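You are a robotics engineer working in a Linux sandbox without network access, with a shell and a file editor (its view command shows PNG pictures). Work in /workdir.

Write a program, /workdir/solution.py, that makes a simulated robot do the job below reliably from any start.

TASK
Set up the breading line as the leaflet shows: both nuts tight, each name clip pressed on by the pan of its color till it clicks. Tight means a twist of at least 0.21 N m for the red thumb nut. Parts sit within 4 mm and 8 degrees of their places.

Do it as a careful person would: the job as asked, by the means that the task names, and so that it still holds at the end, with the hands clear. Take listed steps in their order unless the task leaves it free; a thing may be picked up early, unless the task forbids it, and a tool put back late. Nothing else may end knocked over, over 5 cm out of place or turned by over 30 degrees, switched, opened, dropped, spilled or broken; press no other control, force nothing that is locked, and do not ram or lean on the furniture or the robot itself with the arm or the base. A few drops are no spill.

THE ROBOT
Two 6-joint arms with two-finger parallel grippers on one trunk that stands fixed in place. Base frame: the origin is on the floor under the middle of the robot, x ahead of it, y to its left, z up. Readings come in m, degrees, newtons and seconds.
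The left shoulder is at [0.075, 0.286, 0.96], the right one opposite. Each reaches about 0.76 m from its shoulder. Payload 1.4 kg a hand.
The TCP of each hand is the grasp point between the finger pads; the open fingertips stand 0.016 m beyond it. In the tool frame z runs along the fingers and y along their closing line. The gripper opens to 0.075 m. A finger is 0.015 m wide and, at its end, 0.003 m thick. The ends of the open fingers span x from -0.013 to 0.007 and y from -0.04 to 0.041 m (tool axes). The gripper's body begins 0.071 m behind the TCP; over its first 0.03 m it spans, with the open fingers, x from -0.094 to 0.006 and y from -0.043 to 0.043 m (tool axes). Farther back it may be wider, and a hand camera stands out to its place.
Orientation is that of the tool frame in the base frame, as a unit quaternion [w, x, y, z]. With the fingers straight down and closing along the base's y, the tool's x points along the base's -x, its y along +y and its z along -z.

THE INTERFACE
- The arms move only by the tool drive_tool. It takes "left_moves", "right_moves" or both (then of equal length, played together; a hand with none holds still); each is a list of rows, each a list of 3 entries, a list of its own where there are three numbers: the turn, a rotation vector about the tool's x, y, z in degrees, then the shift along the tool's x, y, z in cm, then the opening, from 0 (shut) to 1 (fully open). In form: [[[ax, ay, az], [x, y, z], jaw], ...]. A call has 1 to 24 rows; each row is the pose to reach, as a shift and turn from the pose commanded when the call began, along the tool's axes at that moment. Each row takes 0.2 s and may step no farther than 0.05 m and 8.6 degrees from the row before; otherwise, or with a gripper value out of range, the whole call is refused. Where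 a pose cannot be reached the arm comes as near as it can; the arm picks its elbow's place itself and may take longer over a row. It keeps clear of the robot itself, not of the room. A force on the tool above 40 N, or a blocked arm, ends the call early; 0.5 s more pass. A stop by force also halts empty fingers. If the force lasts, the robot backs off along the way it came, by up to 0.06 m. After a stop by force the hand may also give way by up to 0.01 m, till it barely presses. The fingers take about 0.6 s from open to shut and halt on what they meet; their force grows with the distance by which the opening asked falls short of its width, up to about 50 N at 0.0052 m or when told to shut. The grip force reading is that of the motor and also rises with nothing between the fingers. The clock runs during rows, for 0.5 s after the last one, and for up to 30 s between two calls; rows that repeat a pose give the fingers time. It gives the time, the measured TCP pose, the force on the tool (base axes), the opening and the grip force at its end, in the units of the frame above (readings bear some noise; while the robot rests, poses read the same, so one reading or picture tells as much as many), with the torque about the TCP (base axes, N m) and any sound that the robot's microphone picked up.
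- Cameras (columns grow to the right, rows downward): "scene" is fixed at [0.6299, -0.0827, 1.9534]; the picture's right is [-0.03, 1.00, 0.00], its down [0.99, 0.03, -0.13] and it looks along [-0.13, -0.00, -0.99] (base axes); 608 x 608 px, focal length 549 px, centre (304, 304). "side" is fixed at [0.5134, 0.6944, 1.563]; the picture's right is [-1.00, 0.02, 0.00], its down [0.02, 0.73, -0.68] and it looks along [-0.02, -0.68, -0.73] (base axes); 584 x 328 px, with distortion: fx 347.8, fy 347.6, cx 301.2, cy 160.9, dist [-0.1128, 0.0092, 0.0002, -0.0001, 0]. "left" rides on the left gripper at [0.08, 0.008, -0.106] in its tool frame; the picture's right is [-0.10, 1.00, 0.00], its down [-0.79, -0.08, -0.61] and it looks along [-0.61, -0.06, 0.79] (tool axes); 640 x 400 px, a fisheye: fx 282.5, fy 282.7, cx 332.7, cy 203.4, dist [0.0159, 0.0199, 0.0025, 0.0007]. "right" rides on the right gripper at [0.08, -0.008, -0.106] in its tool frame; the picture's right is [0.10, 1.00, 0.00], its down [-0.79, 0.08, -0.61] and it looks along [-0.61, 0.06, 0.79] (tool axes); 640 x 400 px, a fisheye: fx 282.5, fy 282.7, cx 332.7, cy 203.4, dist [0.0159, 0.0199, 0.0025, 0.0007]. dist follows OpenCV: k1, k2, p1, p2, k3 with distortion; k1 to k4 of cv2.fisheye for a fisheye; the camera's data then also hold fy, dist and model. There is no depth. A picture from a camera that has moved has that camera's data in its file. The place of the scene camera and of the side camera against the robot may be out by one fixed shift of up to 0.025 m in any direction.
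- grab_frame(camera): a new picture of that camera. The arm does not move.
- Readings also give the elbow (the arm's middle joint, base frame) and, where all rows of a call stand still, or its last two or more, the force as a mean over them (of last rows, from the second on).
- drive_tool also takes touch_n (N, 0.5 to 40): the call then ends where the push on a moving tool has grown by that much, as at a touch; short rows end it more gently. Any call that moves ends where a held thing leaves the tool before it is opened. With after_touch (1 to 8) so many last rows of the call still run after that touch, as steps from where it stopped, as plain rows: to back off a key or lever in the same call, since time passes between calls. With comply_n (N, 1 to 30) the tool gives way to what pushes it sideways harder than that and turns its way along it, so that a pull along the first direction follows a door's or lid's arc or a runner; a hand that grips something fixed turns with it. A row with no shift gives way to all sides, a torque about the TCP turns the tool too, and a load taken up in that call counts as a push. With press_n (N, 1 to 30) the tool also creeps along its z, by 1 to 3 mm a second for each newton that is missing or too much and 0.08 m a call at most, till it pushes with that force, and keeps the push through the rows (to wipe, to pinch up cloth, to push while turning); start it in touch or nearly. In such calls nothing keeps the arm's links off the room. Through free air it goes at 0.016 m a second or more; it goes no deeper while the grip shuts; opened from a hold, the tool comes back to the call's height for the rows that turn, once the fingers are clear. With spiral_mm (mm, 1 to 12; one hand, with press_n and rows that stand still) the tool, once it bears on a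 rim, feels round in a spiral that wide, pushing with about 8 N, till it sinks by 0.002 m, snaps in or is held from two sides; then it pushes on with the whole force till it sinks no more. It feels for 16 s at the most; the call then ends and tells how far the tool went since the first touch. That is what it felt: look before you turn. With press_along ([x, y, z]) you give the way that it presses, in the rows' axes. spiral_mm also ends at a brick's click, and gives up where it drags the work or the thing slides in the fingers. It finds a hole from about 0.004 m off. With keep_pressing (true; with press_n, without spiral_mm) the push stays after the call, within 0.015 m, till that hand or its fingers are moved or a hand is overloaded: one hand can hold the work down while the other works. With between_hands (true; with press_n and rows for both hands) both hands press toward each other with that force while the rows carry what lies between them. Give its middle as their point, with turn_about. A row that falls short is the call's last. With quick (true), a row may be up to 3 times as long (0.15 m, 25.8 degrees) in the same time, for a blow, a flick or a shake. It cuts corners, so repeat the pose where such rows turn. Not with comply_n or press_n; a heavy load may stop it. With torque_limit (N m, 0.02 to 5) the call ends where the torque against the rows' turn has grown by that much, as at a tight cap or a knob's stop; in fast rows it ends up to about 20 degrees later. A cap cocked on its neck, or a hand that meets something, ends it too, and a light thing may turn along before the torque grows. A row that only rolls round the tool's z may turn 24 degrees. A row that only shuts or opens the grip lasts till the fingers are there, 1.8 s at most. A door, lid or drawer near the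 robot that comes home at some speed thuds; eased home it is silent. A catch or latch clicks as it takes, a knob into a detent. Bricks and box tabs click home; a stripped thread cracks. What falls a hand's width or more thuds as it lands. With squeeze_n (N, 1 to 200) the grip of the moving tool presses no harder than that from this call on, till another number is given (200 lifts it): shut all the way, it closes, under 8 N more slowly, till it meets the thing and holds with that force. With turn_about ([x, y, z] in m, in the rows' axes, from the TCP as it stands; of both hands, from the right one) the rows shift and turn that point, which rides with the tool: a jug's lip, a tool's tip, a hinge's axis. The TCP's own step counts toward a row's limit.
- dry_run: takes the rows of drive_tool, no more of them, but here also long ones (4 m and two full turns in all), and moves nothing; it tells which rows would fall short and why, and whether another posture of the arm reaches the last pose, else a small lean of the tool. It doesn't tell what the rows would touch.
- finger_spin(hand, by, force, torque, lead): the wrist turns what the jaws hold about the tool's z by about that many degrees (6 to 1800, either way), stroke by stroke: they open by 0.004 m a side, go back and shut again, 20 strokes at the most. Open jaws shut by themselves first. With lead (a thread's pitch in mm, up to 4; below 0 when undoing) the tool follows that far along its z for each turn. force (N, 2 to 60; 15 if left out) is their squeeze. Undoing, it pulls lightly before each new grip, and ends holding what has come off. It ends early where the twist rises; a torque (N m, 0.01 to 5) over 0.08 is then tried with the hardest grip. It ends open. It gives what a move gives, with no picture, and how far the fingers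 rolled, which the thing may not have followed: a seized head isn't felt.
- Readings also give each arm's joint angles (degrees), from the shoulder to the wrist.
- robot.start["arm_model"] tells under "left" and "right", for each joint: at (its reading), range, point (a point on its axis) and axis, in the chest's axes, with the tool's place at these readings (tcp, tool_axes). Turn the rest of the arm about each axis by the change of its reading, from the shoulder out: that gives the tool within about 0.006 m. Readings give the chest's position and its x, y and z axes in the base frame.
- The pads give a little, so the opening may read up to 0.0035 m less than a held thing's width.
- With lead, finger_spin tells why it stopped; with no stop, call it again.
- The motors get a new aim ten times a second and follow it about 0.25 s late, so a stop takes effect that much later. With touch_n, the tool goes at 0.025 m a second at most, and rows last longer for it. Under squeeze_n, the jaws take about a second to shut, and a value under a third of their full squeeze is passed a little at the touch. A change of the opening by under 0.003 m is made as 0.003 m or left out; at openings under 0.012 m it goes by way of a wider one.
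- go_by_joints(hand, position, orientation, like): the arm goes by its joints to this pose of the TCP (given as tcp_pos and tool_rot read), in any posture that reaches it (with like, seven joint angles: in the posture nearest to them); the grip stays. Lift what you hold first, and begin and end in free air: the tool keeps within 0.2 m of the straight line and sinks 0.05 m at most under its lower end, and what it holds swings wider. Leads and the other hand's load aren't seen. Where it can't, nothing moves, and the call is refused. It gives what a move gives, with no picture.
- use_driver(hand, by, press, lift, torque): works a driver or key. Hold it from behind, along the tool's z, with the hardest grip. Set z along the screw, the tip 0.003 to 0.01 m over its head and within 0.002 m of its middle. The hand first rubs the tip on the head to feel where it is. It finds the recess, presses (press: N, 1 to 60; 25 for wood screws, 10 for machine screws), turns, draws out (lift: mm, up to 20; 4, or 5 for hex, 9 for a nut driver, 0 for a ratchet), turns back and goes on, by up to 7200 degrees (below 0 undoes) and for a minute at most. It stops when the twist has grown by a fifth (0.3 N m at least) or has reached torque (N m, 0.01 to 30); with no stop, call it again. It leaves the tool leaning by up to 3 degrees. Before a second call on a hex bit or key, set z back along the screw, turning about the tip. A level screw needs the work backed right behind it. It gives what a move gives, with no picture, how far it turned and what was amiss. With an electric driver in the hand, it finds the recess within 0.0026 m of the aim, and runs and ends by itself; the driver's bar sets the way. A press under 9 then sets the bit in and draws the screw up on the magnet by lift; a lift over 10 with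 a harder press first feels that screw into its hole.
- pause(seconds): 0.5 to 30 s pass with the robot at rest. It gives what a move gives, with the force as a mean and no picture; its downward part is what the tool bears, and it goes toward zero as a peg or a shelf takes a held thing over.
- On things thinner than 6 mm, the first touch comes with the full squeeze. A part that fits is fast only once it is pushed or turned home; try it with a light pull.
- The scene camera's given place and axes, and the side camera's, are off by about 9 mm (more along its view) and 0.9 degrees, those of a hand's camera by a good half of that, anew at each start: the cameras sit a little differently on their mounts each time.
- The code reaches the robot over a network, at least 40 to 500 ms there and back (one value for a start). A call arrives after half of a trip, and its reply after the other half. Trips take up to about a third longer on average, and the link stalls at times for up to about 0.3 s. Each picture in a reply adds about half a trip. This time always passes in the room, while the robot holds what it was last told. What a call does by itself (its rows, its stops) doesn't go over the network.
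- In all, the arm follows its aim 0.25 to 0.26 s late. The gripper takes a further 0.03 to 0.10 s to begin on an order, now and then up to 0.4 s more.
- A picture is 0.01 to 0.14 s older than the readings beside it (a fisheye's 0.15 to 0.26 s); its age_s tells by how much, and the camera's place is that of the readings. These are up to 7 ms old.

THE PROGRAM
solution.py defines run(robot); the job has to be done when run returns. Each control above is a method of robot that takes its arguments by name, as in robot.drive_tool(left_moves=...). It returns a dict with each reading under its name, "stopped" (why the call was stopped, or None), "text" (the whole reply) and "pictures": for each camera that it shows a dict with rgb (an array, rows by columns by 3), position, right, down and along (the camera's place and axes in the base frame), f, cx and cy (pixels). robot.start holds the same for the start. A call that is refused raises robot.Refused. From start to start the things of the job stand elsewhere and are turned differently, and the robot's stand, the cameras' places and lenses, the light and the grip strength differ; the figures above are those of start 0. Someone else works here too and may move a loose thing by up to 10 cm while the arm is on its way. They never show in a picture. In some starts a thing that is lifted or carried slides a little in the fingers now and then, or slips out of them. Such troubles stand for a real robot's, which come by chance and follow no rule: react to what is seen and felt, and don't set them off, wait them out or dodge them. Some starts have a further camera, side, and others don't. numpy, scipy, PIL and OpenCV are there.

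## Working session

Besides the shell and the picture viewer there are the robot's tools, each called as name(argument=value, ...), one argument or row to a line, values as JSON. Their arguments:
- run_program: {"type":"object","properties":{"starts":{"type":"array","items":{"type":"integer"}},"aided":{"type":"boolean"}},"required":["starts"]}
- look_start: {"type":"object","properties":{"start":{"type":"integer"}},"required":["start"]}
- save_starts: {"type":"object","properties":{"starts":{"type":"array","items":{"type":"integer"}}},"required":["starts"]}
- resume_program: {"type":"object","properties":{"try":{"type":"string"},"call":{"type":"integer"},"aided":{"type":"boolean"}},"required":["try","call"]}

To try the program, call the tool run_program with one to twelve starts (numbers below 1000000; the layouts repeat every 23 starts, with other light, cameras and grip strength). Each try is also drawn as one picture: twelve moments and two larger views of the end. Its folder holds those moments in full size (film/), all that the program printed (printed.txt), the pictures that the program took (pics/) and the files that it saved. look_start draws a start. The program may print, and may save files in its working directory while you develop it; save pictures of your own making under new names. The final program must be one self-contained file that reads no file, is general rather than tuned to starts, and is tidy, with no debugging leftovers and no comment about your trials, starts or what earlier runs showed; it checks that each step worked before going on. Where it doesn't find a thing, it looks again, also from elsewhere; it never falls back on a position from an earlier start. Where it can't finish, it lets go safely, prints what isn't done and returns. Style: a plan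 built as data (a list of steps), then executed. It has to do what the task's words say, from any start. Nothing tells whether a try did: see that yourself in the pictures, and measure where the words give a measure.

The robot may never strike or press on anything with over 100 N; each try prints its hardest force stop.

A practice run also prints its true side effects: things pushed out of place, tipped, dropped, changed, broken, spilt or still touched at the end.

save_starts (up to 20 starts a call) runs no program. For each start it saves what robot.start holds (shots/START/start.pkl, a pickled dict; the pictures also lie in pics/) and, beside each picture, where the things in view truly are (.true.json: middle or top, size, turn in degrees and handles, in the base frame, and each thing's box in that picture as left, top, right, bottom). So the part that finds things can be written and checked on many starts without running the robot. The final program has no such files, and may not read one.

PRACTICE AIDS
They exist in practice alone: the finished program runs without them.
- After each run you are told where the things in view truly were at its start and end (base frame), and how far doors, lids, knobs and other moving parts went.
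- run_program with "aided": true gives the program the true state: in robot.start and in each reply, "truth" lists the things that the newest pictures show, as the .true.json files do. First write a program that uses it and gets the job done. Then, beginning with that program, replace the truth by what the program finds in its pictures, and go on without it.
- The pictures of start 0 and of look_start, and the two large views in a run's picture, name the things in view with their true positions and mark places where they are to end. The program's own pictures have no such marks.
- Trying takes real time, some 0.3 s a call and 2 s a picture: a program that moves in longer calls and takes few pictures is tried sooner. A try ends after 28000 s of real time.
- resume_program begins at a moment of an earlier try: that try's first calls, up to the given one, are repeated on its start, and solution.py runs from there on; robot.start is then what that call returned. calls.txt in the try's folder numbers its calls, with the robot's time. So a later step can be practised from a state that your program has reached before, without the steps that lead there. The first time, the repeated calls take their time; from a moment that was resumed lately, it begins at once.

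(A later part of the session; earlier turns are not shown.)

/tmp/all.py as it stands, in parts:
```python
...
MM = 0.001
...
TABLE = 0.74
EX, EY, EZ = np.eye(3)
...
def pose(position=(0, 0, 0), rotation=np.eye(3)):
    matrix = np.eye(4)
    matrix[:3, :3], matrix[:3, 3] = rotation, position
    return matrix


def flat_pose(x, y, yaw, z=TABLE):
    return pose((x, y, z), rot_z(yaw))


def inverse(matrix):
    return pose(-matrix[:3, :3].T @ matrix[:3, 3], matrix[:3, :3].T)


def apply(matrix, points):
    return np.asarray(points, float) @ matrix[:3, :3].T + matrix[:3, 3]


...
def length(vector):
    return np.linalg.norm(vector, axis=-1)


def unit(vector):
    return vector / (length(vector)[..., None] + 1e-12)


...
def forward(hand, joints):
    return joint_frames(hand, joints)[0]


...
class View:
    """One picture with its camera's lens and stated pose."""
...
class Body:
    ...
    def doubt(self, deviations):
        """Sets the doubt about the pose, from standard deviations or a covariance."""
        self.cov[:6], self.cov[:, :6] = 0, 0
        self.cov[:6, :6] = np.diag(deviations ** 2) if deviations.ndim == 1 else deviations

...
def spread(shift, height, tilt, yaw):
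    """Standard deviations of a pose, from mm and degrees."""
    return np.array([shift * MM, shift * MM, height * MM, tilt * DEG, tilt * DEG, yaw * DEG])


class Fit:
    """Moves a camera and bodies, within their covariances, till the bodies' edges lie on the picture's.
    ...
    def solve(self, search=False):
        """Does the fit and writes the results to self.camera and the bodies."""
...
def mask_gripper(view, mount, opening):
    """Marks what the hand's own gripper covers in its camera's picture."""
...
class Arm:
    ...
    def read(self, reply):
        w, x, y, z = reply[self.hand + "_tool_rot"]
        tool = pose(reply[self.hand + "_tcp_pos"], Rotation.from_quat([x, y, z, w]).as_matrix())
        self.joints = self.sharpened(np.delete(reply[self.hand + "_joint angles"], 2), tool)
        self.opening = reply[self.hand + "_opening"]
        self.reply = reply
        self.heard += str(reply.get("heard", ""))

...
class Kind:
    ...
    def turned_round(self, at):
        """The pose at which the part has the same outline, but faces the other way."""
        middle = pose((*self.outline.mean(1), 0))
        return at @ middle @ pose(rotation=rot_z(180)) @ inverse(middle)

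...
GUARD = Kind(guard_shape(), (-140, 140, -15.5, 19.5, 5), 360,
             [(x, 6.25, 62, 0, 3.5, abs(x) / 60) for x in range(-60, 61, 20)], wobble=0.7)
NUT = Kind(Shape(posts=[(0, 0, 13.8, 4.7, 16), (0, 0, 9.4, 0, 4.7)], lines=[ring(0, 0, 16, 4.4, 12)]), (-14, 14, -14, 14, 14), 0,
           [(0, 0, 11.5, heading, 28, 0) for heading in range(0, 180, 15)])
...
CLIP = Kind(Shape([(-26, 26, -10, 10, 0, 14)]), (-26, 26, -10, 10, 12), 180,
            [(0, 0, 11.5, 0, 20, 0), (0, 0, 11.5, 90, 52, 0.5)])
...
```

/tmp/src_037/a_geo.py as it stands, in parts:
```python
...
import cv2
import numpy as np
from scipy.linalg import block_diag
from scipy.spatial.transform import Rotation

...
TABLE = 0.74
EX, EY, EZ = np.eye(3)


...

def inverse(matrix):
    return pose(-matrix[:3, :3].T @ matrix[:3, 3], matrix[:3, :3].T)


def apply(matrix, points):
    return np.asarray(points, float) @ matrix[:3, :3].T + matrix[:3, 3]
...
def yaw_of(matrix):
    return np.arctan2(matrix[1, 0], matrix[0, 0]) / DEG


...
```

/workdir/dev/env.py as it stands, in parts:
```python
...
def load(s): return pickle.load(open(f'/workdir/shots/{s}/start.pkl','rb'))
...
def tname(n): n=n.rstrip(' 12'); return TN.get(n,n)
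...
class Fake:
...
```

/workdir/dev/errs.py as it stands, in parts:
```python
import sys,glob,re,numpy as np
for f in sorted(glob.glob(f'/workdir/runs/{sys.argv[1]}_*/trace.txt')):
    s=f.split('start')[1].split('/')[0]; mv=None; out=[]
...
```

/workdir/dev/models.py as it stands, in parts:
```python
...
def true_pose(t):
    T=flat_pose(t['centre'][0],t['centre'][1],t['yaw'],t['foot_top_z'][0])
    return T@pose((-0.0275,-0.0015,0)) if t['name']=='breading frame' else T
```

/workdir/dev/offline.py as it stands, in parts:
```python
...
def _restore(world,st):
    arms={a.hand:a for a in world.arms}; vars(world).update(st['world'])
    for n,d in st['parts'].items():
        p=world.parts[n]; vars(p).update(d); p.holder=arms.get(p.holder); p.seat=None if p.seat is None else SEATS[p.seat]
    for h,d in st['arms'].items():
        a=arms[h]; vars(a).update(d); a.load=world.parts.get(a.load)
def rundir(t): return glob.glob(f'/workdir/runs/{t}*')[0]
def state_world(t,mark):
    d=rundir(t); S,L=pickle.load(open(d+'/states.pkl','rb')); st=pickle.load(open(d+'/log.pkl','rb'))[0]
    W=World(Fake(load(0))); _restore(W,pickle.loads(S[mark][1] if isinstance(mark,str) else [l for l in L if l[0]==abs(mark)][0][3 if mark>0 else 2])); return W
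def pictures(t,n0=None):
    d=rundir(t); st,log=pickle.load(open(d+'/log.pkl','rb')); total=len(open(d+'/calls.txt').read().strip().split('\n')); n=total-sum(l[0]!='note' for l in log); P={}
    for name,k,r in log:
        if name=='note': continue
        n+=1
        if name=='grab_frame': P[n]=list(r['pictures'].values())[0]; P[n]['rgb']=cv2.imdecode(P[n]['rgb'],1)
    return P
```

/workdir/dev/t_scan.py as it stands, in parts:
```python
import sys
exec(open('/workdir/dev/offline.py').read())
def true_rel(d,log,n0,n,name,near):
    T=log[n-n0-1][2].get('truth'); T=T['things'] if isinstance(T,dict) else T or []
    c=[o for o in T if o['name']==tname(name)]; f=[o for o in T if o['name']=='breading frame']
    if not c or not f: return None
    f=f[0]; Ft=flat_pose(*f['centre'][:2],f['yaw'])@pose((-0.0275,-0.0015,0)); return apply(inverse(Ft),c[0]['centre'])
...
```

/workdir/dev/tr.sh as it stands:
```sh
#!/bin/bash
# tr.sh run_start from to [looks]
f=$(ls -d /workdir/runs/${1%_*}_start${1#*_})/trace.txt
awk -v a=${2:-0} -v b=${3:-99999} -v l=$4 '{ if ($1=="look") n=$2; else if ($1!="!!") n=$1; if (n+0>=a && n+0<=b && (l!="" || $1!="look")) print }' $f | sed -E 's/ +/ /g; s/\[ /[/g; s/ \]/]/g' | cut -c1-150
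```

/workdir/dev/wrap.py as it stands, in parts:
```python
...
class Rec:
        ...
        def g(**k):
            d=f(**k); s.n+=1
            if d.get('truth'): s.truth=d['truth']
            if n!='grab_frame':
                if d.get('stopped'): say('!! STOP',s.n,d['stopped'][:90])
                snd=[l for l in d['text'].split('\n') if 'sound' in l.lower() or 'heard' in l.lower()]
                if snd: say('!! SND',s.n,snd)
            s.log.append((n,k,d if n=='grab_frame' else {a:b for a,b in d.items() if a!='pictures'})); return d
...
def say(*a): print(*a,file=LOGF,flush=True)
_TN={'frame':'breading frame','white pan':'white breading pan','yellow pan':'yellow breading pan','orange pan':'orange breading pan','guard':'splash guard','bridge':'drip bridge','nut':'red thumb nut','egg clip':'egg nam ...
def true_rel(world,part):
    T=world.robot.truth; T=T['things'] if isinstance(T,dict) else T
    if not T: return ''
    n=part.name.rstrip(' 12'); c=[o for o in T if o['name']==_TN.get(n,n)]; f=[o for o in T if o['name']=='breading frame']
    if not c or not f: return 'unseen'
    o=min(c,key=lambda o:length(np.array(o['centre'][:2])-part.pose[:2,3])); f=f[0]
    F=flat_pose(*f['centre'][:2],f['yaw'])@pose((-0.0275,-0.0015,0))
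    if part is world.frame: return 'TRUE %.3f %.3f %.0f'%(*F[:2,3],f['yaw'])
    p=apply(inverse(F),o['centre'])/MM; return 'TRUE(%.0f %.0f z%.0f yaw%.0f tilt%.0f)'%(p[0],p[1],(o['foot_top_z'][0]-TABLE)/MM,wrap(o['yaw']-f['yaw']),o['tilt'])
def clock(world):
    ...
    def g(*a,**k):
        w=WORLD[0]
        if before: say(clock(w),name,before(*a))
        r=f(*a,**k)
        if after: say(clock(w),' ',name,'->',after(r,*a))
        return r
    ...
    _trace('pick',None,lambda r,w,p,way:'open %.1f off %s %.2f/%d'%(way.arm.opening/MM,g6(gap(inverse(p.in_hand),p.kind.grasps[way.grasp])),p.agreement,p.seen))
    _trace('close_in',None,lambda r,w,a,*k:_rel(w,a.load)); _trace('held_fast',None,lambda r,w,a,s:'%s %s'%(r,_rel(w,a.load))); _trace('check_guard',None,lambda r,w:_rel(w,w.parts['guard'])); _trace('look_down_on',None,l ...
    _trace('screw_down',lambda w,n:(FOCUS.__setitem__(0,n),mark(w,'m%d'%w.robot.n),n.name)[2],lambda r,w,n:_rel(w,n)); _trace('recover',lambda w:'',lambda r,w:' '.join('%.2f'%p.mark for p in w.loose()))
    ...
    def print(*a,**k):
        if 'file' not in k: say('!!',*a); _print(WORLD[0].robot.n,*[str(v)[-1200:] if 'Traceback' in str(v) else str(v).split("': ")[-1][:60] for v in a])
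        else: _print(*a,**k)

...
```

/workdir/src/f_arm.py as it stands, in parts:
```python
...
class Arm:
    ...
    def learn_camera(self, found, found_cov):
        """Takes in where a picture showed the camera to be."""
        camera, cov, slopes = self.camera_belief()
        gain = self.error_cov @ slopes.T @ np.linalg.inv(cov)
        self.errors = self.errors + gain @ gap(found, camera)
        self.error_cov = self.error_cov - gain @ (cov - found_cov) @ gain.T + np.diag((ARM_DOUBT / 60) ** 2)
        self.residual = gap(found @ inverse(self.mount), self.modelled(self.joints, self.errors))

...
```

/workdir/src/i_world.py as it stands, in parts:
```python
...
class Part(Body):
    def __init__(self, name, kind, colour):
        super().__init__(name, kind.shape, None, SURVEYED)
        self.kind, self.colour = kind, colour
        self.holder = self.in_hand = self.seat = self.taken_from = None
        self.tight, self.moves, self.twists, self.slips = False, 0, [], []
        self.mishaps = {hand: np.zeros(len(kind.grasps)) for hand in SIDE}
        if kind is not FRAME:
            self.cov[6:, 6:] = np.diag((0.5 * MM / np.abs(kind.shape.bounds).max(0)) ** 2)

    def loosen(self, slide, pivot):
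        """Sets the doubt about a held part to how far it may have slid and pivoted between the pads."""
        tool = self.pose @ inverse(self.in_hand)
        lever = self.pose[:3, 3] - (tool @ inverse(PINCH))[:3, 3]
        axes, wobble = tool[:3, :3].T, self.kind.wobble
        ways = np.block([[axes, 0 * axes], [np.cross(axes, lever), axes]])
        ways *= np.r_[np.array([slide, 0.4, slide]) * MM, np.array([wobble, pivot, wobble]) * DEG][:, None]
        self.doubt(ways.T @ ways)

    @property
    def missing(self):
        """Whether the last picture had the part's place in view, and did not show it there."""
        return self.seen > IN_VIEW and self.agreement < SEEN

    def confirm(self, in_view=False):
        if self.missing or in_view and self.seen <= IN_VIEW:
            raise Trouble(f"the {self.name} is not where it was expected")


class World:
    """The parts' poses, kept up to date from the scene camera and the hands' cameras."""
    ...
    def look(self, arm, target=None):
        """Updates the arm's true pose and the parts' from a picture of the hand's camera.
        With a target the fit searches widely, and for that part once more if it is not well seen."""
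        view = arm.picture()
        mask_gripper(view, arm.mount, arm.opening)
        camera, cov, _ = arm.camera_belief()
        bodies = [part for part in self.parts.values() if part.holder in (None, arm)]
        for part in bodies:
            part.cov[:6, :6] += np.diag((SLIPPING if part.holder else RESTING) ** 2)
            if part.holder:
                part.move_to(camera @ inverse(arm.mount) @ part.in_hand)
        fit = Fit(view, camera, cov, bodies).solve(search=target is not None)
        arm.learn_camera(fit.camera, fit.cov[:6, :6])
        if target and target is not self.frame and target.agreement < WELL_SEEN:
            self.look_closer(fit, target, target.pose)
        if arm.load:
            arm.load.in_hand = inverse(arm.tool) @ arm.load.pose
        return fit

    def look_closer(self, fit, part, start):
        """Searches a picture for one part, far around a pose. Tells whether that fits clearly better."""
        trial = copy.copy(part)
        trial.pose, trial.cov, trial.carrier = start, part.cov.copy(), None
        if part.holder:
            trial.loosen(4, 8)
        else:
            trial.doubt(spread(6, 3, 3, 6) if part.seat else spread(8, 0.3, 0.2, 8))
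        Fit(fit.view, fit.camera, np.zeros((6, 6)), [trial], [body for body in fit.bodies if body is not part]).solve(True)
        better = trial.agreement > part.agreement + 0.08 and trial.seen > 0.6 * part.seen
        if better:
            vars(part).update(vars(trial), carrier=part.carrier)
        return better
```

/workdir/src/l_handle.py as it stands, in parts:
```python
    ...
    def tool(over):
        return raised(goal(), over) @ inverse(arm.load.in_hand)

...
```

```bash
cd /workdir && cat > dev/t_contact.py <<'EOF'
# t_contact.py kind runs : error along/lateral to the sight line before and after the contact correction
import sys
exec(open('/workdir/dev/offline.py').read())
kind={'nut':NUT,'clip':CLIP,'guard':GUARD}[sys.argv[1]]; top={'nut':76,'clip':63.5,'guard':76}[sys.argv[1]]
for run in sys.argv[2:]:
    d=rundir(run.replace('_','_start')); S,L=pickle.load(open(d+'/states.pkl','rb')); log=[l for l in pickle.load(open(d+'/log.pkl','rb'))[1] if l[0]!='note']; n0=len(open(d+'/calls.txt').read().strip().split('\n'))-len(log)
    f=None; groups={}; W=World(Fake(load(0))); marks=sorted(v[0] for v in S.values())
    for n,h,b,a in L:
        st=pickle.loads(a); name=st['arms'][h]['load']
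        if not name or W.parts[name].kind is not kind: continue
        _restore(W,st); p=W.parts[name]; arm=p.holder; at=inverse(W.frame.pose)@p.pose
        T=log[n-n0-1][2].get('truth'); T=T['things'] if isinstance(T,dict) else T or []
        c=[o for o in T if o['name']==tname(name)]; f=([o for o in T if o['name']=='breading frame'] or [f])[0]
        if not c or not f: continue
        o=min(c,key=lambda o:length(np.array(o['centre'][:2])-p.pose[:2,3])); Ft=flat_pose(*f['centre'][:2],f['yaw'])@pose((-0.0275,-0.0015,0))
        t=apply(inverse(Ft),o['centre'])/MM; t[2]=(o['foot_top_z'][0]-TABLE)/MM; e=at[:3,3]/MM
        if abs(abs(t[1])-98)>12 or t[2]>top+12 or t[2]<50: continue
        eye=apply(inverse(W.frame.pose),(arm.tool@arm.mount)[:3,3])/MM; s=unit(e-eye); hd=unit(s*(1,1,0)); lat=np.cross(EZ,hd)
        key=(max(m for m in marks if m<=n),name)
        contact=abs(t[2]-top)<0.6 and o['tilt']<2.5
        e2=e+s*(top-e[2])/s[2]
        groups.setdefault(key,[]).append([contact,np.degrees(np.arccos(-s[2])),(e-t)@hd,(e-t)@lat,e[2]-t[2],(e2-t)@hd,e[0],p.stretch[:2].mean()*100,e[2]])
    for k,v in groups.items():
        v=np.array(v); c=v[v[:,0]>0]
        print(run,k,'x%.0f sight %.0f n%d along %.1f lat %.1f dz %.1f str %.1f'%(v[0,6],v[0,1],len(v),*v[:,2:5].mean(0),v[:,7].mean()), '| contact n%d estz %.1f±%.1f corrected %.1f±%.1f'%(len(c),c[:,8].mean(),c[:,8].std(),c[:,5].mean(),c[:,5].std()) if len(c) else '')
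EOF
export OMP_NUM_THREADS=1 OPENBLAS_NUM_THREADS=1; python dev/t_contact.py nut 038_95 038_96 038_102 038_104 038_112 038_100 038_101 038_103 037_23 037_33 037_43 2>&1 | cut -c1-150
```

```text
038_95 (468, 'nut 2') x110 sight 58 n71 along 4.5 lat 0.1 dz -1.4 str -0.1 | contact n58 estz 74.5±0.2 corrected 2.1±0.3
038_95 (700, 'nut 1') x110 sight 59 n64 along 3.5 lat 0.1 dz -0.9 str -1.4 | contact n49 estz 75.0±0.1 corrected 2.0±0.3
038_95 (911, 'nut 2') x109 sight 59 n72 along 4.7 lat 0.2 dz -1.6 str -0.3 | contact n59 estz 74.3±0.1 corrected 2.1±0.3
038_95 (1141, 'nut 2') x112 sight 20 n15 along 0.6 lat 0.2 dz 1.6 str -0.4 | contact n11 estz 77.6±0.3 corrected 1.3±0.1
038_96 (227, 'nut 2') x-109 sight 59 n6 along 0.7 lat -0.1 dz 0.1 str -0.7 
038_96 (281, 'nut 1') x110 sight 63 n7 along 3.0 lat -0.9 dz -0.9 str -0.3 | contact n4 estz 74.9±0.1 corrected 0.7±0.1
038_96 (348, 'nut 1') x119 sight 65 n3 along 3.5 lat 0.3 dz 1.5 str -0.1 | contact n1 estz 75.8±0.0 corrected 2.8±0.0
038_96 (382, 'nut 1') x125 sight 64 n6 along 0.2 lat -0.1 dz 0.3 str -0.5 
038_102 (133, 'nut 1') x-110 sight 52 n10 along -1.5 lat 0.3 dz 3.9 str -1.9 | contact n4 estz 79.8±0.1 corrected 3.2±0.2
038_102 (175, 'nut 2') x110 sight 7 n45 along 1.2 lat -1.5 dz 1.6 str 0.3 
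038_104 (233, 'nut 2') x112 sight 50 n76 along 2.5 lat -0.0 dz -1.1 str 0.1 | contact n56 estz 74.7±0.2 corrected 1.1±0.3
038_104 (470, 'nut 2') x111 sight 49 n105 along 2.8 lat -0.0 dz -1.4 str -0.3 | contact n93 estz 74.6±0.1 corrected 1.2±0.3
038_104 (790, 'nut 2') x112 sight 50 n101 along 2.7 lat 0.0 dz -1.3 str -0.4 | contact n90 estz 74.7±0.1 corrected 1.2±0.3
038_104 (1105, 'nut 1') x111 sight 31 n15 along 0.8 lat 0.4 dz 0.6 str -0.4 | contact n8 estz 76.3±0.1 corrected 1.2±0.5
038_104 (1162, 'nut 2') x-108 sight 8 n16 along -0.1 lat 0.9 dz 1.1 str -0.3 | contact n8 estz 77.0±0.1 corrected -0.2±0.2
038_112 (552, 'nut 2') x111 sight 65 n14 along 2.6 lat -1.2 dz -1.3 str -0.7 | contact n8 estz 74.5±0.1 corrected -0.5±0.3
038_112 (630, 'nut 1') x-110 sight 66 n6 along 2.9 lat 0.6 dz -0.1 str 0.1 
037_23 (1018, 'nut 1') x109 sight 59 n9 along 2.9 lat 0.0 dz -0.8 str -0.3 | contact n2 estz 74.9±0.2 corrected 1.2±0.2
037_23 (1062, 'nut 2') x58 sight 40 n2 along 0.3 lat 0.0 dz 1.2 str -0.4 
037_23 (1085, 'nut 2') x53 sight 61 n10 along -0.9 lat -1.0 dz 0.5 str -0.6 | contact n3 estz 76.3±0.1 corrected -0.5±0.2
037_43 (316, 'nut 2') x-108 sight 58 n6 along 1.0 lat 0.0 dz 0.9 str -0.7 
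037_43 (352, 'nut 1') x109 sight 67 n29 along 1.9 lat -0.3 dz -1.2 str -0.4 | contact n17 estz 74.7±0.2 corrected -1.1±0.5
```

```bash
cd /workdir && export OMP_NUM_THREADS=1 OPENBLAS_NUM_THREADS=1; python dev/t_contact.py clip 038_96 038_102 038_104 038_112 037_23 037_33 037_43 2>&1 | cut -c1-150; python dev/t_contact.py guard 038_95 038_96 038_102 038_104 038_112 037_23 037_33 037_43 2>&1 | cut -c1-150
```

```text
038_96 (671, 'egg clip') x-1 sight 49 n6 along -0.6 lat -0.1 dz 0.4 str -0.3 | contact n1 estz 63.5±0.0 corrected -0.9±0.0
038_96 (707, 'crumbs clip') x104 sight 40 n5 along -1.7 lat -1.1 dz 0.6 str -0.4 
038_96 (742, 'starch clip') x-105 sight 56 n5 along -0.0 lat 0.1 dz 0.7 str 0.6 
038_102 (568, 'egg clip') x2 sight 64 n10 along 0.5 lat 1.0 dz 1.2 str -0.5 
038_102 (788, 'starch clip') x-105 sight 89 n12 along -11.8 lat -0.9 dz 0.3 str 1.0 
038_102 (1027, 'egg clip') x1 sight 59 n128 along 0.4 lat -0.6 dz 0.5 str -0.5 | contact n9 estz 64.5±0.2 corrected 1.7±0.6
038_102 (1375, 'egg clip') x-2 sight 59 n128 along 0.6 lat -0.3 dz 0.5 str -0.6 | contact n9 estz 64.0±0.6 corrected 1.1±1.0
038_102 (1733, 'egg clip') x-3 sight 59 n129 along 0.6 lat -0.6 dz 0.5 str -0.5 | contact n4 estz 64.0±0.5 corrected 1.2±1.0
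038_112 (1015, 'crumbs clip') x105 sight 42 n13 along 1.0 lat -0.1 dz 0.5 str -0.2 | contact n8 estz 64.3±0.1 corrected 1.9±0.5
038_112 (1075, 'egg clip') x0 sight 58 n6 along 1.8 lat -0.7 dz 0.7 str -0.6 
038_112 (1124, 'starch clip') x-105 sight 64 n6 along 3.8 lat -1.7 dz -0.7 str 1.3 
037_23 (1792, 'crumbs clip') x105 sight 42 n6 along -0.8 lat 0.1 dz 1.2 str -0.6 
037_23 (1834, 'egg clip') x1 sight 41 n20 along -1.0 lat -1.0 dz 1.1 str -0.6 | contact n12 estz 65.0±0.1 corrected 0.4±0.4
037_23 (1903, 'starch clip') x-106 sight 51 n14 along -1.3 lat -1.2 dz 1.3 str 0.2 | contact n9 estz 65.0±0.3 corrected 0.6±0.5
038_95 (199, 'guard') x1 sight 44 n91 along -17.0 lat -6.0 dz 5.0 str 0.3 
038_95 (435, 'guard') x5 sight 59 n6 along 2.3 lat -0.3 dz 1.9 str 0.3 
038_96 (190, 'guard') x-7 sight 58 n6 along 1.7 lat -0.1 dz 2.4 str 0.6 
038_102 (103, 'guard') x-0 sight 17 n6 along 0.7 lat 1.8 dz 2.6 str 1.4 
038_104 (200, 'guard') x1 sight 41 n6 along -1.6 lat -1.6 dz 2.7 str 0.6 
038_112 (279, 'guard') x-1 sight 44 n92 along -31.8 lat 13.1 dz 4.3 str 0.8 
038_112 (526, 'guard') x-1 sight 61 n2 along 4.5 lat 3.6 dz 5.4 str 1.0 
037_23 (193, 'guard') x-27 sight 55 n97 along -46.9 lat -0.0 dz 18.0 str 0.4 
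037_23 (459, 'guard') x-7 sight 44 n85 along -28.8 lat 11.9 dz 5.8 str 0.3 
037_23 (694, 'guard') x1 sight 45 n94 along -16.7 lat 6.6 dz 4.6 str 0.3 
037_23 (946, 'guard') x2 sight 63 n20 along -2.9 lat 0.3 dz 7.4 str 0.1 
037_43 (282, 'guard') x-1 sight 60 n4 along 2.3 lat 6.0 dz 6.3 str 0.5 
```

```bash
cd /workdir && cat > dev/t_fast.py <<'EOF'
import sys,re
exec(open('/workdir/dev/offline.py').read())
for run in sys.argv[1:]:
    d=rundir(run.replace('_','_start')); S,L=pickle.load(open(d+'/states.pkl','rb')); W=World(Fake(load(0))); out={}
    for line in open(d+'/trace.txt'):
        m=re.match(r'\s*(\d+)\s+\d+s\s+held_fast -> (\w+) (.*?) \(.*TRUE\((\S+) (\S+) z(\d+)',line)
        if not m: continue
        n=int(m[1]); ls=[l for l in L if l[0]<n][-2:]; pl=[]; rd=[]
        for l in ls:
            _restore(W,pickle.loads(l[3])); p=W.parts[m[3]]; pl.append((inverse(W.frame.pose)@p.pose)[:3,3]); rd.append((forward(l[1],p.holder.joints)@p.in_hand)[:3,3])
        out.setdefault((m[3],m[6]),[]).append('%.1f/%.1f'%(length((pl[1]-pl[0])[:2])/MM,length((rd[1]-rd[0])[:2])/MM))
    for k,v in out.items(): print(run,k,' '.join(v[:7]))
EOF
export OMP_NUM_THREADS=1 OPENBLAS_NUM_THREADS=1; python dev/t_fast.py 038_95 038_96 038_102 038_104 038_112 037_23 037_33 037_43 | cut -c1-130; grep -h "feel_in" runs/03[678]*/trace.txt | grep -v -e nut -e clip | awk '{print $5,$6,$7,$8}' | sort | uniq -c
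```

```text
038_95 ('nut 2', '76') 15.7/19.9 9.5/13.4 14.3/20.0 18.8/23.3 8.8/12.6 16.6/20.6 17.3/22.4
038_95 ('nut 2', '74') 23.3/27.8
038_95 ('nut 1', '75') 4.2/10.6 5.9/9.8
038_95 ('nut 1', '76') 14.6/19.3 15.6/19.3 11.9/16.6 9.1/13.1 7.5/11.6 14.4/19.4 7.3/10.9
038_95 ('nut 2', '75') 7.5/12.3 8.6/12.4 0.6/6.7
038_96 ('nut 2', '73') 0.8/6.4
038_96 ('nut 1', '75') 1.1/7.0
038_96 ('nut 1', '71') 0.2/6.0
038_96 ('egg clip', '60') 0.8/5.6
038_96 ('crumbs clip', '59') 1.0/5.8
038_96 ('starch clip', '59') 0.9/6.8
038_102 ('nut 1', '71') 0.0/3.9
038_102 ('nut 2', '75') 12.6/15.4 25.3/28.0 6.6/9.9
038_102 ('nut 2', '72') 0.6/3.4
038_102 ('egg clip', '62') 1.7/9.1 4.5/8.8 4.1/9.1
038_102 ('starch clip', '58') 4.7/8.9 6.4/9.1 14.0/15.7 6.5/8.3 13.1/14.9 27.3/30.8 32.3/32.2
038_102 ('starch clip', '56') 31.3/31.0
038_102 ('starch clip', '55') 21.6/23.5
038_102 ('starch clip', '54') 17.1/19.6
038_102 ('starch clip', '66') 20.4/19.8 15.1/15.1 14.6/14.5
038_102 ('starch clip', '65') 15.2/15.2 14.8/15.1
038_102 ('starch clip', '68') 14.9/15.2
038_102 ('egg clip', '60') 6.3/8.9 4.7/8.7 4.3/9.0 4.1/9.0
038_102 ('egg clip', '59') 6.2/9.1 5.9/8.8 4.7/8.7 4.7/8.9 4.3/9.0 3.7/9.3 4.3/9.1
038_104 ('nut 2', '76') 14.6/20.0 16.8/21.0 8.7/12.7 5.0/9.2 14.7/19.1 15.3/19.3 15.3/19.6
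038_104 ('nut 2', '75') 8.1/13.3 6.6/10.7 7.3/11.4
038_104 ('nut 1', '78') 19.3/22.7
038_104 ('nut 1', '71') 0.0/4.7
038_104 ('nut 2', '71') 0.0/4.7
038_112 ('nut 2', '76') 33.4/38.6
038_112 ('nut 2', '71') 0.1/7.4
038_112 ('nut 1', '73') 0.8/6.6
038_112 ('crumbs clip', '64') 22.4/26.8
038_112 ('crumbs clip', '60') 0.9/6.1
038_112 ('egg clip', '59') 0.9/7.0
038_112 ('starch clip', '59') 0.4/7.2
037_23 ('nut 1', '71') 0.1/5.5
037_23 ('nut 2', '71') 0.0/5.6
037_23 ('crumbs clip', '59') 1.0/5.1
037_23 ('egg clip', '64') 13.9/18.0 12.3/16.7
037_23 ('egg clip', '59') 0.9/5.4
037_23 ('starch clip', '64') 11.5/15.3
037_23 ('starch clip', '59') 0.6/5.4
037_43 ('nut 2', '71') 0.1/6.6
037_43 ('nut 1', '76') 20.1/25.1 19.4/24.7
037_43 ('nut 1', '75') 8.3/13.7
037_43 ('nut 1', '71') 0.1/6.7
      1 False legs 0 guard
      1 False legs 14 guard
      1 False legs 18 guard
      1 False legs 20 draining
     19 False legs 20 guard
      1 False legs 3 draining
      8 True legs 0 bridge
      4 True legs 0 cup
      5 True legs 0 draining
      3 True legs 0 guard
      5 True legs 0 orange
      5 True legs 0 sifting
      5 True legs 0 white
      5 True legs 0 yellow
      2 True legs 1 guard
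      1 True legs 15 guard
      1 True legs 3 guard
```

```bash
cd /workdir && dev/tr.sh 038_102 130 300 | cut -c1-120
```

```text
 133 349s let_go -> guard (-0.7 97.9 z61.0 yaw-0.0 tilt2.0) 0.57/253 TRUE(-0 99 z58 yaw0 tilt0)
 133 349s move nut 1 right p20 h5 t0 cost 0.5 seat
 146 379s pick -> open 26.5 off [-0. -0.5 0.9 0.5 -0. -0.] 0.54/39
 156 401s close_in -> nut 1 (-109.9 97.8 z80.0 yaw-75.1 tilt1.4) 0.70/40 TRUE(-108 97 z76 yaw-114 tilt1)
 171 421s held_fast -> True nut 1 (-111.8 97.3 z75.0 yaw-75.0 tilt0.9) 0.66/40 TRUE(-110 97 z71 yaw-113 tilt0)
 171 421s feel_in -> True legs 4 nut 1 (-111.8 97.3 z75.0 yaw-75.0 tilt0.9) 0.66/40 TRUE(-110 97 z71 yaw-113 tilt0)
 171 421s let_go nut 1 (-111.8 97.3 z75.0 yaw-75.0 tilt0.9) 0.66/40 TRUE(-110 97 z71 yaw-113 tilt0)
 175 427s let_go -> nut 1 (-110.0 97.4 z73.7 yaw-75.0 tilt0.5) 0.71/51 TRUE(-110 97 z71 yaw-113 tilt0)
 175 427s move nut 2 right p-25 h8 t0 cost 3.8 seat
 186 451s pick -> open 26.9 off [0.8 -1.3 1.1 -2. -2. -0.] 0.77/38
 194 470s close_in -> nut 2 (110.1 97.7 z80.9 yaw-89.3 tilt0.5) 0.76/37 TRUE(109 98 z79 yaw28 tilt4)
 207 488s held_fast -> False nut 2 (104.4 105.3 z76.7 yaw-90.2 tilt1.3) 0.69/37 TRUE(103 105 z75 yaw27 tilt4)
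 209 490s feel_in -> False legs 4 nut 2 (104.5 104.7 z76.9 yaw-90.3 tilt1.8) 0.69/37 TRUE(103 105 z75 yaw27 tilt4)
 220 511s close_in -> nut 2 (109.9 97.5 z80.5 yaw-90.4 tilt0.5) 0.75/37 TRUE(108 98 z79 yaw27 tilt4)
 239 536s held_fast -> False nut 2 (101.9 107.2 z77.3 yaw-90.1 tilt2.9) 0.68/37 TRUE(102 106 z75 yaw28 tilt4)
 264 571s held_fast -> False nut 2 (108.8 100.6 z76.5 yaw-90.6 tilt0.2) 0.75/37 TRUE(107 101 z75 yaw28 tilt4)
 271 582s feel_in -> False legs 20 nut 2 (106.8 95.9 z77.0 yaw-91.0 tilt1.0) 0.71/37 TRUE(105 96 z76 yaw27 tilt4)
 285 609s close_in -> nut 2 (110.0 97.4 z80.0 yaw-90.8 tilt0.5) 0.75/36 TRUE(108 98 z78 yaw28 tilt4)
 298 627s held_fast -> True nut 2 (111.4 98.4 z73.5 yaw-90.4 tilt1.1) 0.76/37 TRUE(110 99 z72 yaw29 tilt3)
 298 627s feel_in -> True legs 3 nut 2 (111.4 98.4 z73.5 yaw-90.4 tilt1.1) 0.76/37 TRUE(110 99 z72 yaw29 tilt3)
 298 627s let_go nut 2 (111.4 98.4 z73.5 yaw-90.4 tilt1.1) 0.76/37 TRUE(110 99 z72 yaw29 tilt3)
```

```bash
cd /workdir && dev/tr.sh 038_95 1141 1200 l | grep -v "frame 0" | cut -c1-125; echo; dev/tr.sh 038_96 281 350 l | grep -v "frame 0"| cut -c1-125
```

```text
1141 1940s recover -> 0.87 0.86 0.87 0.78 0.76 0.84 0.84 0.88 0.87 0.70 0.81 0.86 0.81
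1141 1940s move nut 2 right p-12 h5 t0 cost 1.6 seat
1156 1978s pick -> open 27.0 off [0.1 0.4 0.2 0.2 -0.4 -0.] 0.76/37
1166 1999s close_in -> nut 2 (109.0 97.2 z80.1 yaw104.9 tilt0.0) 0.84/37 TRUE(108 98 z79 yaw-62 tilt1)
 look 1168 slide nut 2 (109.1 96.7 z77.0 yaw105.0 tilt0.0) 0.83/38 TRUE(108 97 z76 yaw-62 tilt1)
 look 1170 slide nut 2 (109.2 96.8 z77.2 yaw105.0 tilt0.0) 0.85/37 TRUE(108 97 z76 yaw-62 tilt1)
 look 1172 slide nut 2 (109.2 96.8 z77.3 yaw105.2 tilt0.0) 0.83/38 TRUE(108 97 z76 yaw-62 tilt1)
1179 2015s held_fast -> False nut 2 (108.4 109.4 z78.1 yaw105.0 tilt3.5) 0.68/38 TRUE(108 102 z76 yaw-62 tilt1)
 look 1179 slide nut 2 (108.4 109.4 z78.1 yaw105.0 tilt3.5) 0.68/38 TRUE(108 102 z76 yaw-62 tilt1)
 look 1181 slide nut 2 (109.0 101.1 z77.6 yaw105.1 tilt0.0) 0.74/37 TRUE(108 101 z76 yaw-62 tilt0)
 look 1183 slide nut 2 (108.9 101.1 z77.9 yaw104.2 tilt0.6) 0.73/37 TRUE(108 101 z76 yaw-63 tilt1)
 look 1185 slide nut 2 (109.2 96.8 z77.9 yaw105.3 tilt0.0) 0.84/37 TRUE(108 97 z76 yaw-62 tilt0)
 look 1187 slide nut 2 (109.1 96.8 z77.9 yaw105.3 tilt0.0) 0.84/37 TRUE(108 97 z76 yaw-62 tilt1)
 look 1189 slide nut 2 (108.8 96.8 z78.0 yaw104.9 tilt0.3) 0.84/37 TRUE(108 97 z76 yaw-62 tilt0)
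1196 2037s held_fast -> True nut 2 (108.7 85.3 z78.4 yaw105.7 tilt1.7) 0.83/37 TRUE(108 86 z75 yaw-61 tilt3)
1196 2037s feel_in -> True legs 9 nut 2 (108.7 85.3 z78.4 yaw105.7 tilt1.7) 0.83/37 TRUE(108 86 z75 yaw-61 tilt3)
1196 2037s let_go nut 2 (108.7 85.3 z78.4 yaw105.7 tilt1.7) 0.83/37 TRUE(108 86 z75 yaw-61 tilt3)
1200 2042s let_go -> nut 2 (116.4 94.7 z72.4 yaw104.7 tilt4.2) 0.33/38 TRUE(106 60 z6 yaw56 tilt180)
!! Trouble in 'set the thumb nuts on the studs': the nut 2 does not sit right
1200 2042s recover 

 281 640s let_go -> nut 1 (321.2 4.2 z1.8 yaw89.7 tilt0.2) 0.73/57 TRUE(317 0 z0 yaw-7 tilt0)
 281 640s move nut 1 right p35 h11 t0 cost 2.8 seat
 291 659s pick -> open 26.6 off [-0.7 0.1 0.2 0.3 0.5 0.] 0.73/42
 296 672s close_in -> nut 1 (110.1 97.9 z83.1 yaw165.3 tilt0.3) 0.69/42 TRUE(112 96 z84 yaw69 tilt1)
 look 298 slide nut 1 (108.8 97.8 z75.1 yaw165.2 tilt0.2) 0.72/42 TRUE(111 96 z76 yaw69 tilt0)
 look 300 slide nut 1 (108.7 97.9 z74.9 yaw165.2 tilt0.4) 0.72/42 TRUE(111 96 z76 yaw69 tilt0)
 look 302 slide nut 1 (108.6 98.1 z74.8 yaw165.2 tilt0.5) 0.71/42 TRUE(111 96 z76 yaw69 tilt1)
 309 688s held_fast -> True nut 1 (117.0 106.5 z74.4 yaw163.8 tilt1.6) 0.67/42 TRUE(119 104 z75 yaw68 tilt2)
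 309 688s feel_in -> True legs 3 nut 1 (117.0 106.5 z74.4 yaw163.8 tilt1.6) 0.67/42 TRUE(119 104 z75 yaw68 tilt2)
 309 688s let_go nut 1 (117.0 106.5 z74.4 yaw163.8 tilt1.6) 0.67/42 TRUE(119 104 z75 yaw68 tilt2)
 313 693s let_go -> nut 1 (120.5 106.3 z66.3 yaw164.3 tilt1.4) 0.45/60 TRUE(124 102 z61 yaw72 tilt29)
!! Trouble in 'set the thumb nuts on the studs': the nut 1 does not sit right
 313 693s recover 
 319 708s recover -> 0.82 0.80 0.83 0.88 0.80 0.85 0.82 0.77 0.76 0.84 0.61
 319 708s move nut 1 right p35 h11 t0 cost 3.0 seat
!! Trouble in 'set the thumb nuts on the studs': the nut 1 is not where it was expected
 328 735s recover 
 334 749s recover -> 0.82 0.80 0.83 0.88 0.80 0.85 0.82 0.77 0.76 0.84 0.61
 334 749s move nut 1 right p35 h8 t0 cost 4.6 seat
!! Trouble in 'set the thumb nuts on the studs': the nut 1 is not where it was expected
 342 776s recover 
 348 791s recover -> 0.82 0.80 0.83 0.88 0.80 0.85 0.81 0.77 0.76 0.84 0.61
 348 791s move nut 1 right p35 h0 t0 cost 6.6 seat
```

```bash
cd /workdir && cp -r src /tmp/src_038 && python - <<'EOF'
import re
def sub(f,a,b,n=1):
    s=open(f).read(); assert s.count(a)>=1,(f,a); open(f,'w').write(s.replace(a,b) if n==0 else s.replace(a,b,n))
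sub('src/a_geo.py','''def inverse(matrix):
    return pose(-matrix[:3, :3].T @ matrix[:3, 3], matrix[:3, :3].T)


''','')
sub('src/a_geo.py','EX, EY, EZ = np.eye(3)\n','EX, EY, EZ = np.eye(3)\n')
sub('src/a_geo.py','import numpy as np\n','import numpy as np\nfrom numpy.linalg import inv as inverse\n')
for f in ('k_choose','d_view','f_arm'):
    s=open(f'src/{f}.py').read(); open(f'src/{f}.py','w').write(s.replace('np.linalg.inv(','inverse('))
sub('src/i_world.py','''            self.look_closer(fit, target, target.pose)
''','''            trial = target.refitted(fit, target.pose)
            if trial.agreement > target.agreement + 0.08 and trial.seen > 0.6 * target.seen:
                target.adopt(trial)
''')
s=open('src/i_world.py').read(); i=s.index('    def look_closer'); open('src/i_world.py','w').write(s[:i].rstrip('\n')+'\n\n\n')
sub('src/i_world.py','''    @property
    def missing(self):''','''    def refitted(self, fit, start):
        """A copy of the part, searched for by itself in the picture of a fit, far around a pose."""
        trial = copy.copy(self)
        trial.pose, trial.cov, trial.carrier = start, self.cov.copy(), None
        if self.holder:
            trial.loosen(4, 8)
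        else:
            trial.doubt(spread(6, 3, 3, 6) if self.seat else spread(8, 0.3, 0.2, 8))
        others = [body for body in fit.bodies if body is not self]
        Fit(fit.view, fit.camera, np.zeros((6, 6)), [trial], others).solve(True)
        return trial

    def adopt(self, trial):
        vars(self).update(vars(trial), carrier=self.carrier)

    @property
    def missing(self):''')
EOF
cat > dev/t_face.py <<'EOF'
import sys,re
exec(open('/workdir/dev/offline.py').read())
for run in sys.argv[1:]:
    run,*ns=run.split(':'); run=run.replace('_','_start'); d=rundir(run); P=pictures(run); S,L=pickle.load(open(d+'/states.pkl','rb'))
    log=[l for l in pickle.load(open(d+'/log.pkl','rb'))[1] if l[0]!='note']; n0=len(open(d+'/calls.txt').read().strip().split('\n'))-len(log)
    ns=[int(n) for n in ns] or [int(l.split()[0]) for l in open(d+'/trace.txt') if 'check_guard' in l][:1]
    for n in ns:
        h=[l[1] for l in L if l[0]==n][0]; w=state_world(run,n); arm=[a for a in w.arms if a.hand==h][0]; g=w.parts['guard']
        view=View(P[n]); mask_gripper(view,arm.mount,arm.opening); fit=Fit(view,arm.tool@arm.mount,np.zeros((6,6)),list(w.parts.values()))
        T=log[n-n0-1][2].get('truth'); T=T['things'] if isinstance(T,dict) else T or []
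        c=[o for o in T if o['name']=='splash guard'][0]; tp=true_pose(c); t0=time.time(); out=[]
        f=[o for o in T if o['name']=='breading frame']
        if f: tp=w.frame.pose@inverse(flat_pose(*f[0]['centre'][:2],f[0]['yaw'])@pose((-0.0275,-0.0015,0)))@tp
        for at in (g.pose,GUARD.turned_round(g.pose)):
            tr=[g.refitted(fit,at@pose((s*MM,0,0))) for s in range(-60,61,15)]; b=max(tr,key=lambda t:t.matched); e=inverse(tp)@b.pose
            out.append('%.0f/%.0f (%.1f %.1f yaw%.0f)'%(b.matched,b.seen,*e[:2,3]/MM,yaw_of(e)))
        e=inverse(tp)@g.pose
        print(run,n,'now %.0f/%.0f (%.1f %.1f yaw%.0f)'%(g.matched,g.seen,*e[:2,3]/MM,yaw_of(e)),'|',' | '.join(out),'%.1fs'%(time.time()-t0))
EOF
export OMP_NUM_THREADS=1 OPENBLAS_NUM_THREADS=1; python dev/t_face.py 038_95 038_96 038_100 038_101 038_102 038_103 038_104 038_112 037_23 037_33 037_43 2>&1 | cut -c1-150
```

```text
(no output)
```

```bash
cd /workdir && head -12 runs/038_start95/trace.txt | cut -c1-140; grep -c check_guard runs/03[78]*/trace.txt; grep -n "look_down_on" runs/038_start9[56]/trace.txt | head
```

```text
             look 11 [ 0.3 -3.1  7.5  0.9  2.8  4. ] frame 0.58/361 None
             look 13 [-4.4 -1.2  1.7  0.8  0.4  0.1] frame 0.52/440 None
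             look 17 [-1.4 10.7  6.9 -3.   0.8 -1.5] frame 0.70/332 None
             look 19 [-4.  -0.7 -0.4 -0.8  0.4  0.1] frame 0.73/545 None
             look 24 [-0.2  0.7 -2.4 -0.3  0.1  0. ] frame 0.70/222 None
  24   90s   look_down_on -> 
  24   90s move nut 2 right p0 h7 t0 cost 4.8 spot 0.46 -0.35 0.74
             look 26 [ 0.2 -2.   1.1  0.3 -0.2 -0.3] frame 0.71/303 nut 2 0.77/55
             look 28 [ 0.4 -0.7  1.2  0.2 -0.1 -0.1] frame 0.72/274 nut 2 0.74/58
             look 30 [ 0.3 -0.6  1.   0.2 -0.1 -0.1] frame 0.73/242 nut 2 0.71/61
             look 34 [ 0.3 -0.2  0.5  0.2 -0.1 -0.1] frame 0.70/284 nut 2 0.77/35
  34  127s   pick -> open 26.7 off [-0.  -0.1  0.6  0.   0.2  0. ] 0.77/35
runs/037_start23/trace.txt:0
runs/037_start33/trace.txt:0
runs/037_start43/trace.txt:0
runs/038_start100/trace.txt:0
runs/038_start101/trace.txt:0
runs/038_start102/trace.txt:0
runs/038_start103/trace.txt:0
runs/038_start104/trace.txt:0
runs/038_start112/trace.txt:0
runs/038_start95/trace.txt:0
runs/038_start96/trace.txt:0
runs/038_start95/trace.txt:6:  24   90s   look_down_on -> 
runs/038_start96/trace.txt:6:  24   90s   look_down_on -> 
runs/038_start96/trace.txt:414: 806 1723s   look_down_on -> wh:0.71/151:2,2,1 ye:0.77/90:1,2,0 or:0.81/109:0,2,0 gu:0.71/94:1,1,0 si:0.60/720:2,-1,1 dr:0.62/237:3,-0,1 br:0.69/92:2,1,0 br:0.53/118:1,1,1 nu:0.81/4:1,7,1 nu:0.72/30:0,8,1 eg:0.80/55:1,0,1 cr:0.82/30:1,-0,0 st:0.46/45:1,-0,1 cu:0.47/40:1,0,1
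runs/038_start96/trace.txt:416: 811 1738s   look_down_on -> wh:0.91/115:1,2,1 ye:0.85/83:1,2,0 or:0.76/120:0,2,0 gu:0.80/70:1,1,0 si:0.76/214:2,-1,1 dr:0.68/232:3,-0,1 br:0.70/46:2,1,0 br:0.69/96:1,1,0 nu:0.90/4:1,7,1 nu:0.86/24:0,8,1 eg:0.90/51:0,0,1 cr:0.89/50:1,-0,0 st:0.83/34:1,-0,1 cu:0.57/44:1,0,1
runs/038_start96/trace.txt:418: 816 1754s   look_down_on -> wh:0.87/97:1,2,1 ye:0.78/115:1,2,0 or:0.80/128:1,2,0 gu:0.86/68:1,1,0 si:0.53/120:2,-1,1 dr:0.57/370:3,-0,1 br:0.70/95:2,1,0 br:0.48/92:1,1,1 nu:0.00/0:1,7,1 nu:0.84/14:0,8,1 eg:0.84/57:0,0,1 cr:0.85/44:0,-0,0 st:0.86/38:1,-0,1 cu:0.51/46:1,0,1
```

```bash
cd /workdir && sed -i "s/if 'check_guard' in l\]/if 'look_down_on' in l and int(l.split()[0])<40]/" dev/t_face.py; export OMP_NUM_THREADS=1 OPENBLAS_NUM_THREADS=1; python dev/t_face.py 038_95 038_96 038_100 038_101 038_102 038_103 038_104 038_112 2>&1 | cut -c1-150
```

```text
038_start95 24 now 133/175 (-1.2 -2.5 yaw0) | 134/176 (-1.0 -2.6 yaw0) | 86/175 (-1.0 2.9 yaw180) 2.5s
038_start96 24 now 99/136 (0.4 -3.2 yaw0) | 100/136 (0.3 -3.4 yaw0) | 65/134 (-0.6 4.1 yaw-180) 2.2s
038_start100 24 now 142/183 (-0.0 -2.6 yaw0) | 142/183 (-0.0 -2.6 yaw0) | 83/183 (0.1 3.0 yaw-179) 2.5s
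038_start101 24 now 97/144 (-1.3 -2.0 yaw-1) | 98/144 (-1.2 -1.8 yaw-1) | 65/140 (-1.5 4.9 yaw179) 2.1s
038_start102 24 now 149/207 (-0.1 -2.4 yaw-0) | 150/207 (-0.1 -2.2 yaw-0) | 88/209 (0.2 1.8 yaw180) 2.7s
038_start103 24 now 124/186 (0.9 -2.2 yaw0) | 125/186 (1.0 -1.9 yaw0) | 74/186 (1.1 3.0 yaw180) 2.4s
038_start104 24 now 125/177 (-0.8 -2.1 yaw0) | 127/177 (-0.7 -1.7 yaw0) | 79/175 (-0.8 3.4 yaw180) 2.1s
038_start112 24 now 155/195 (-1.6 -1.0 yaw-1) | 156/195 (-1.4 -1.1 yaw-1) | 88/194 (-1.9 4.8 yaw178) 2.0s
```

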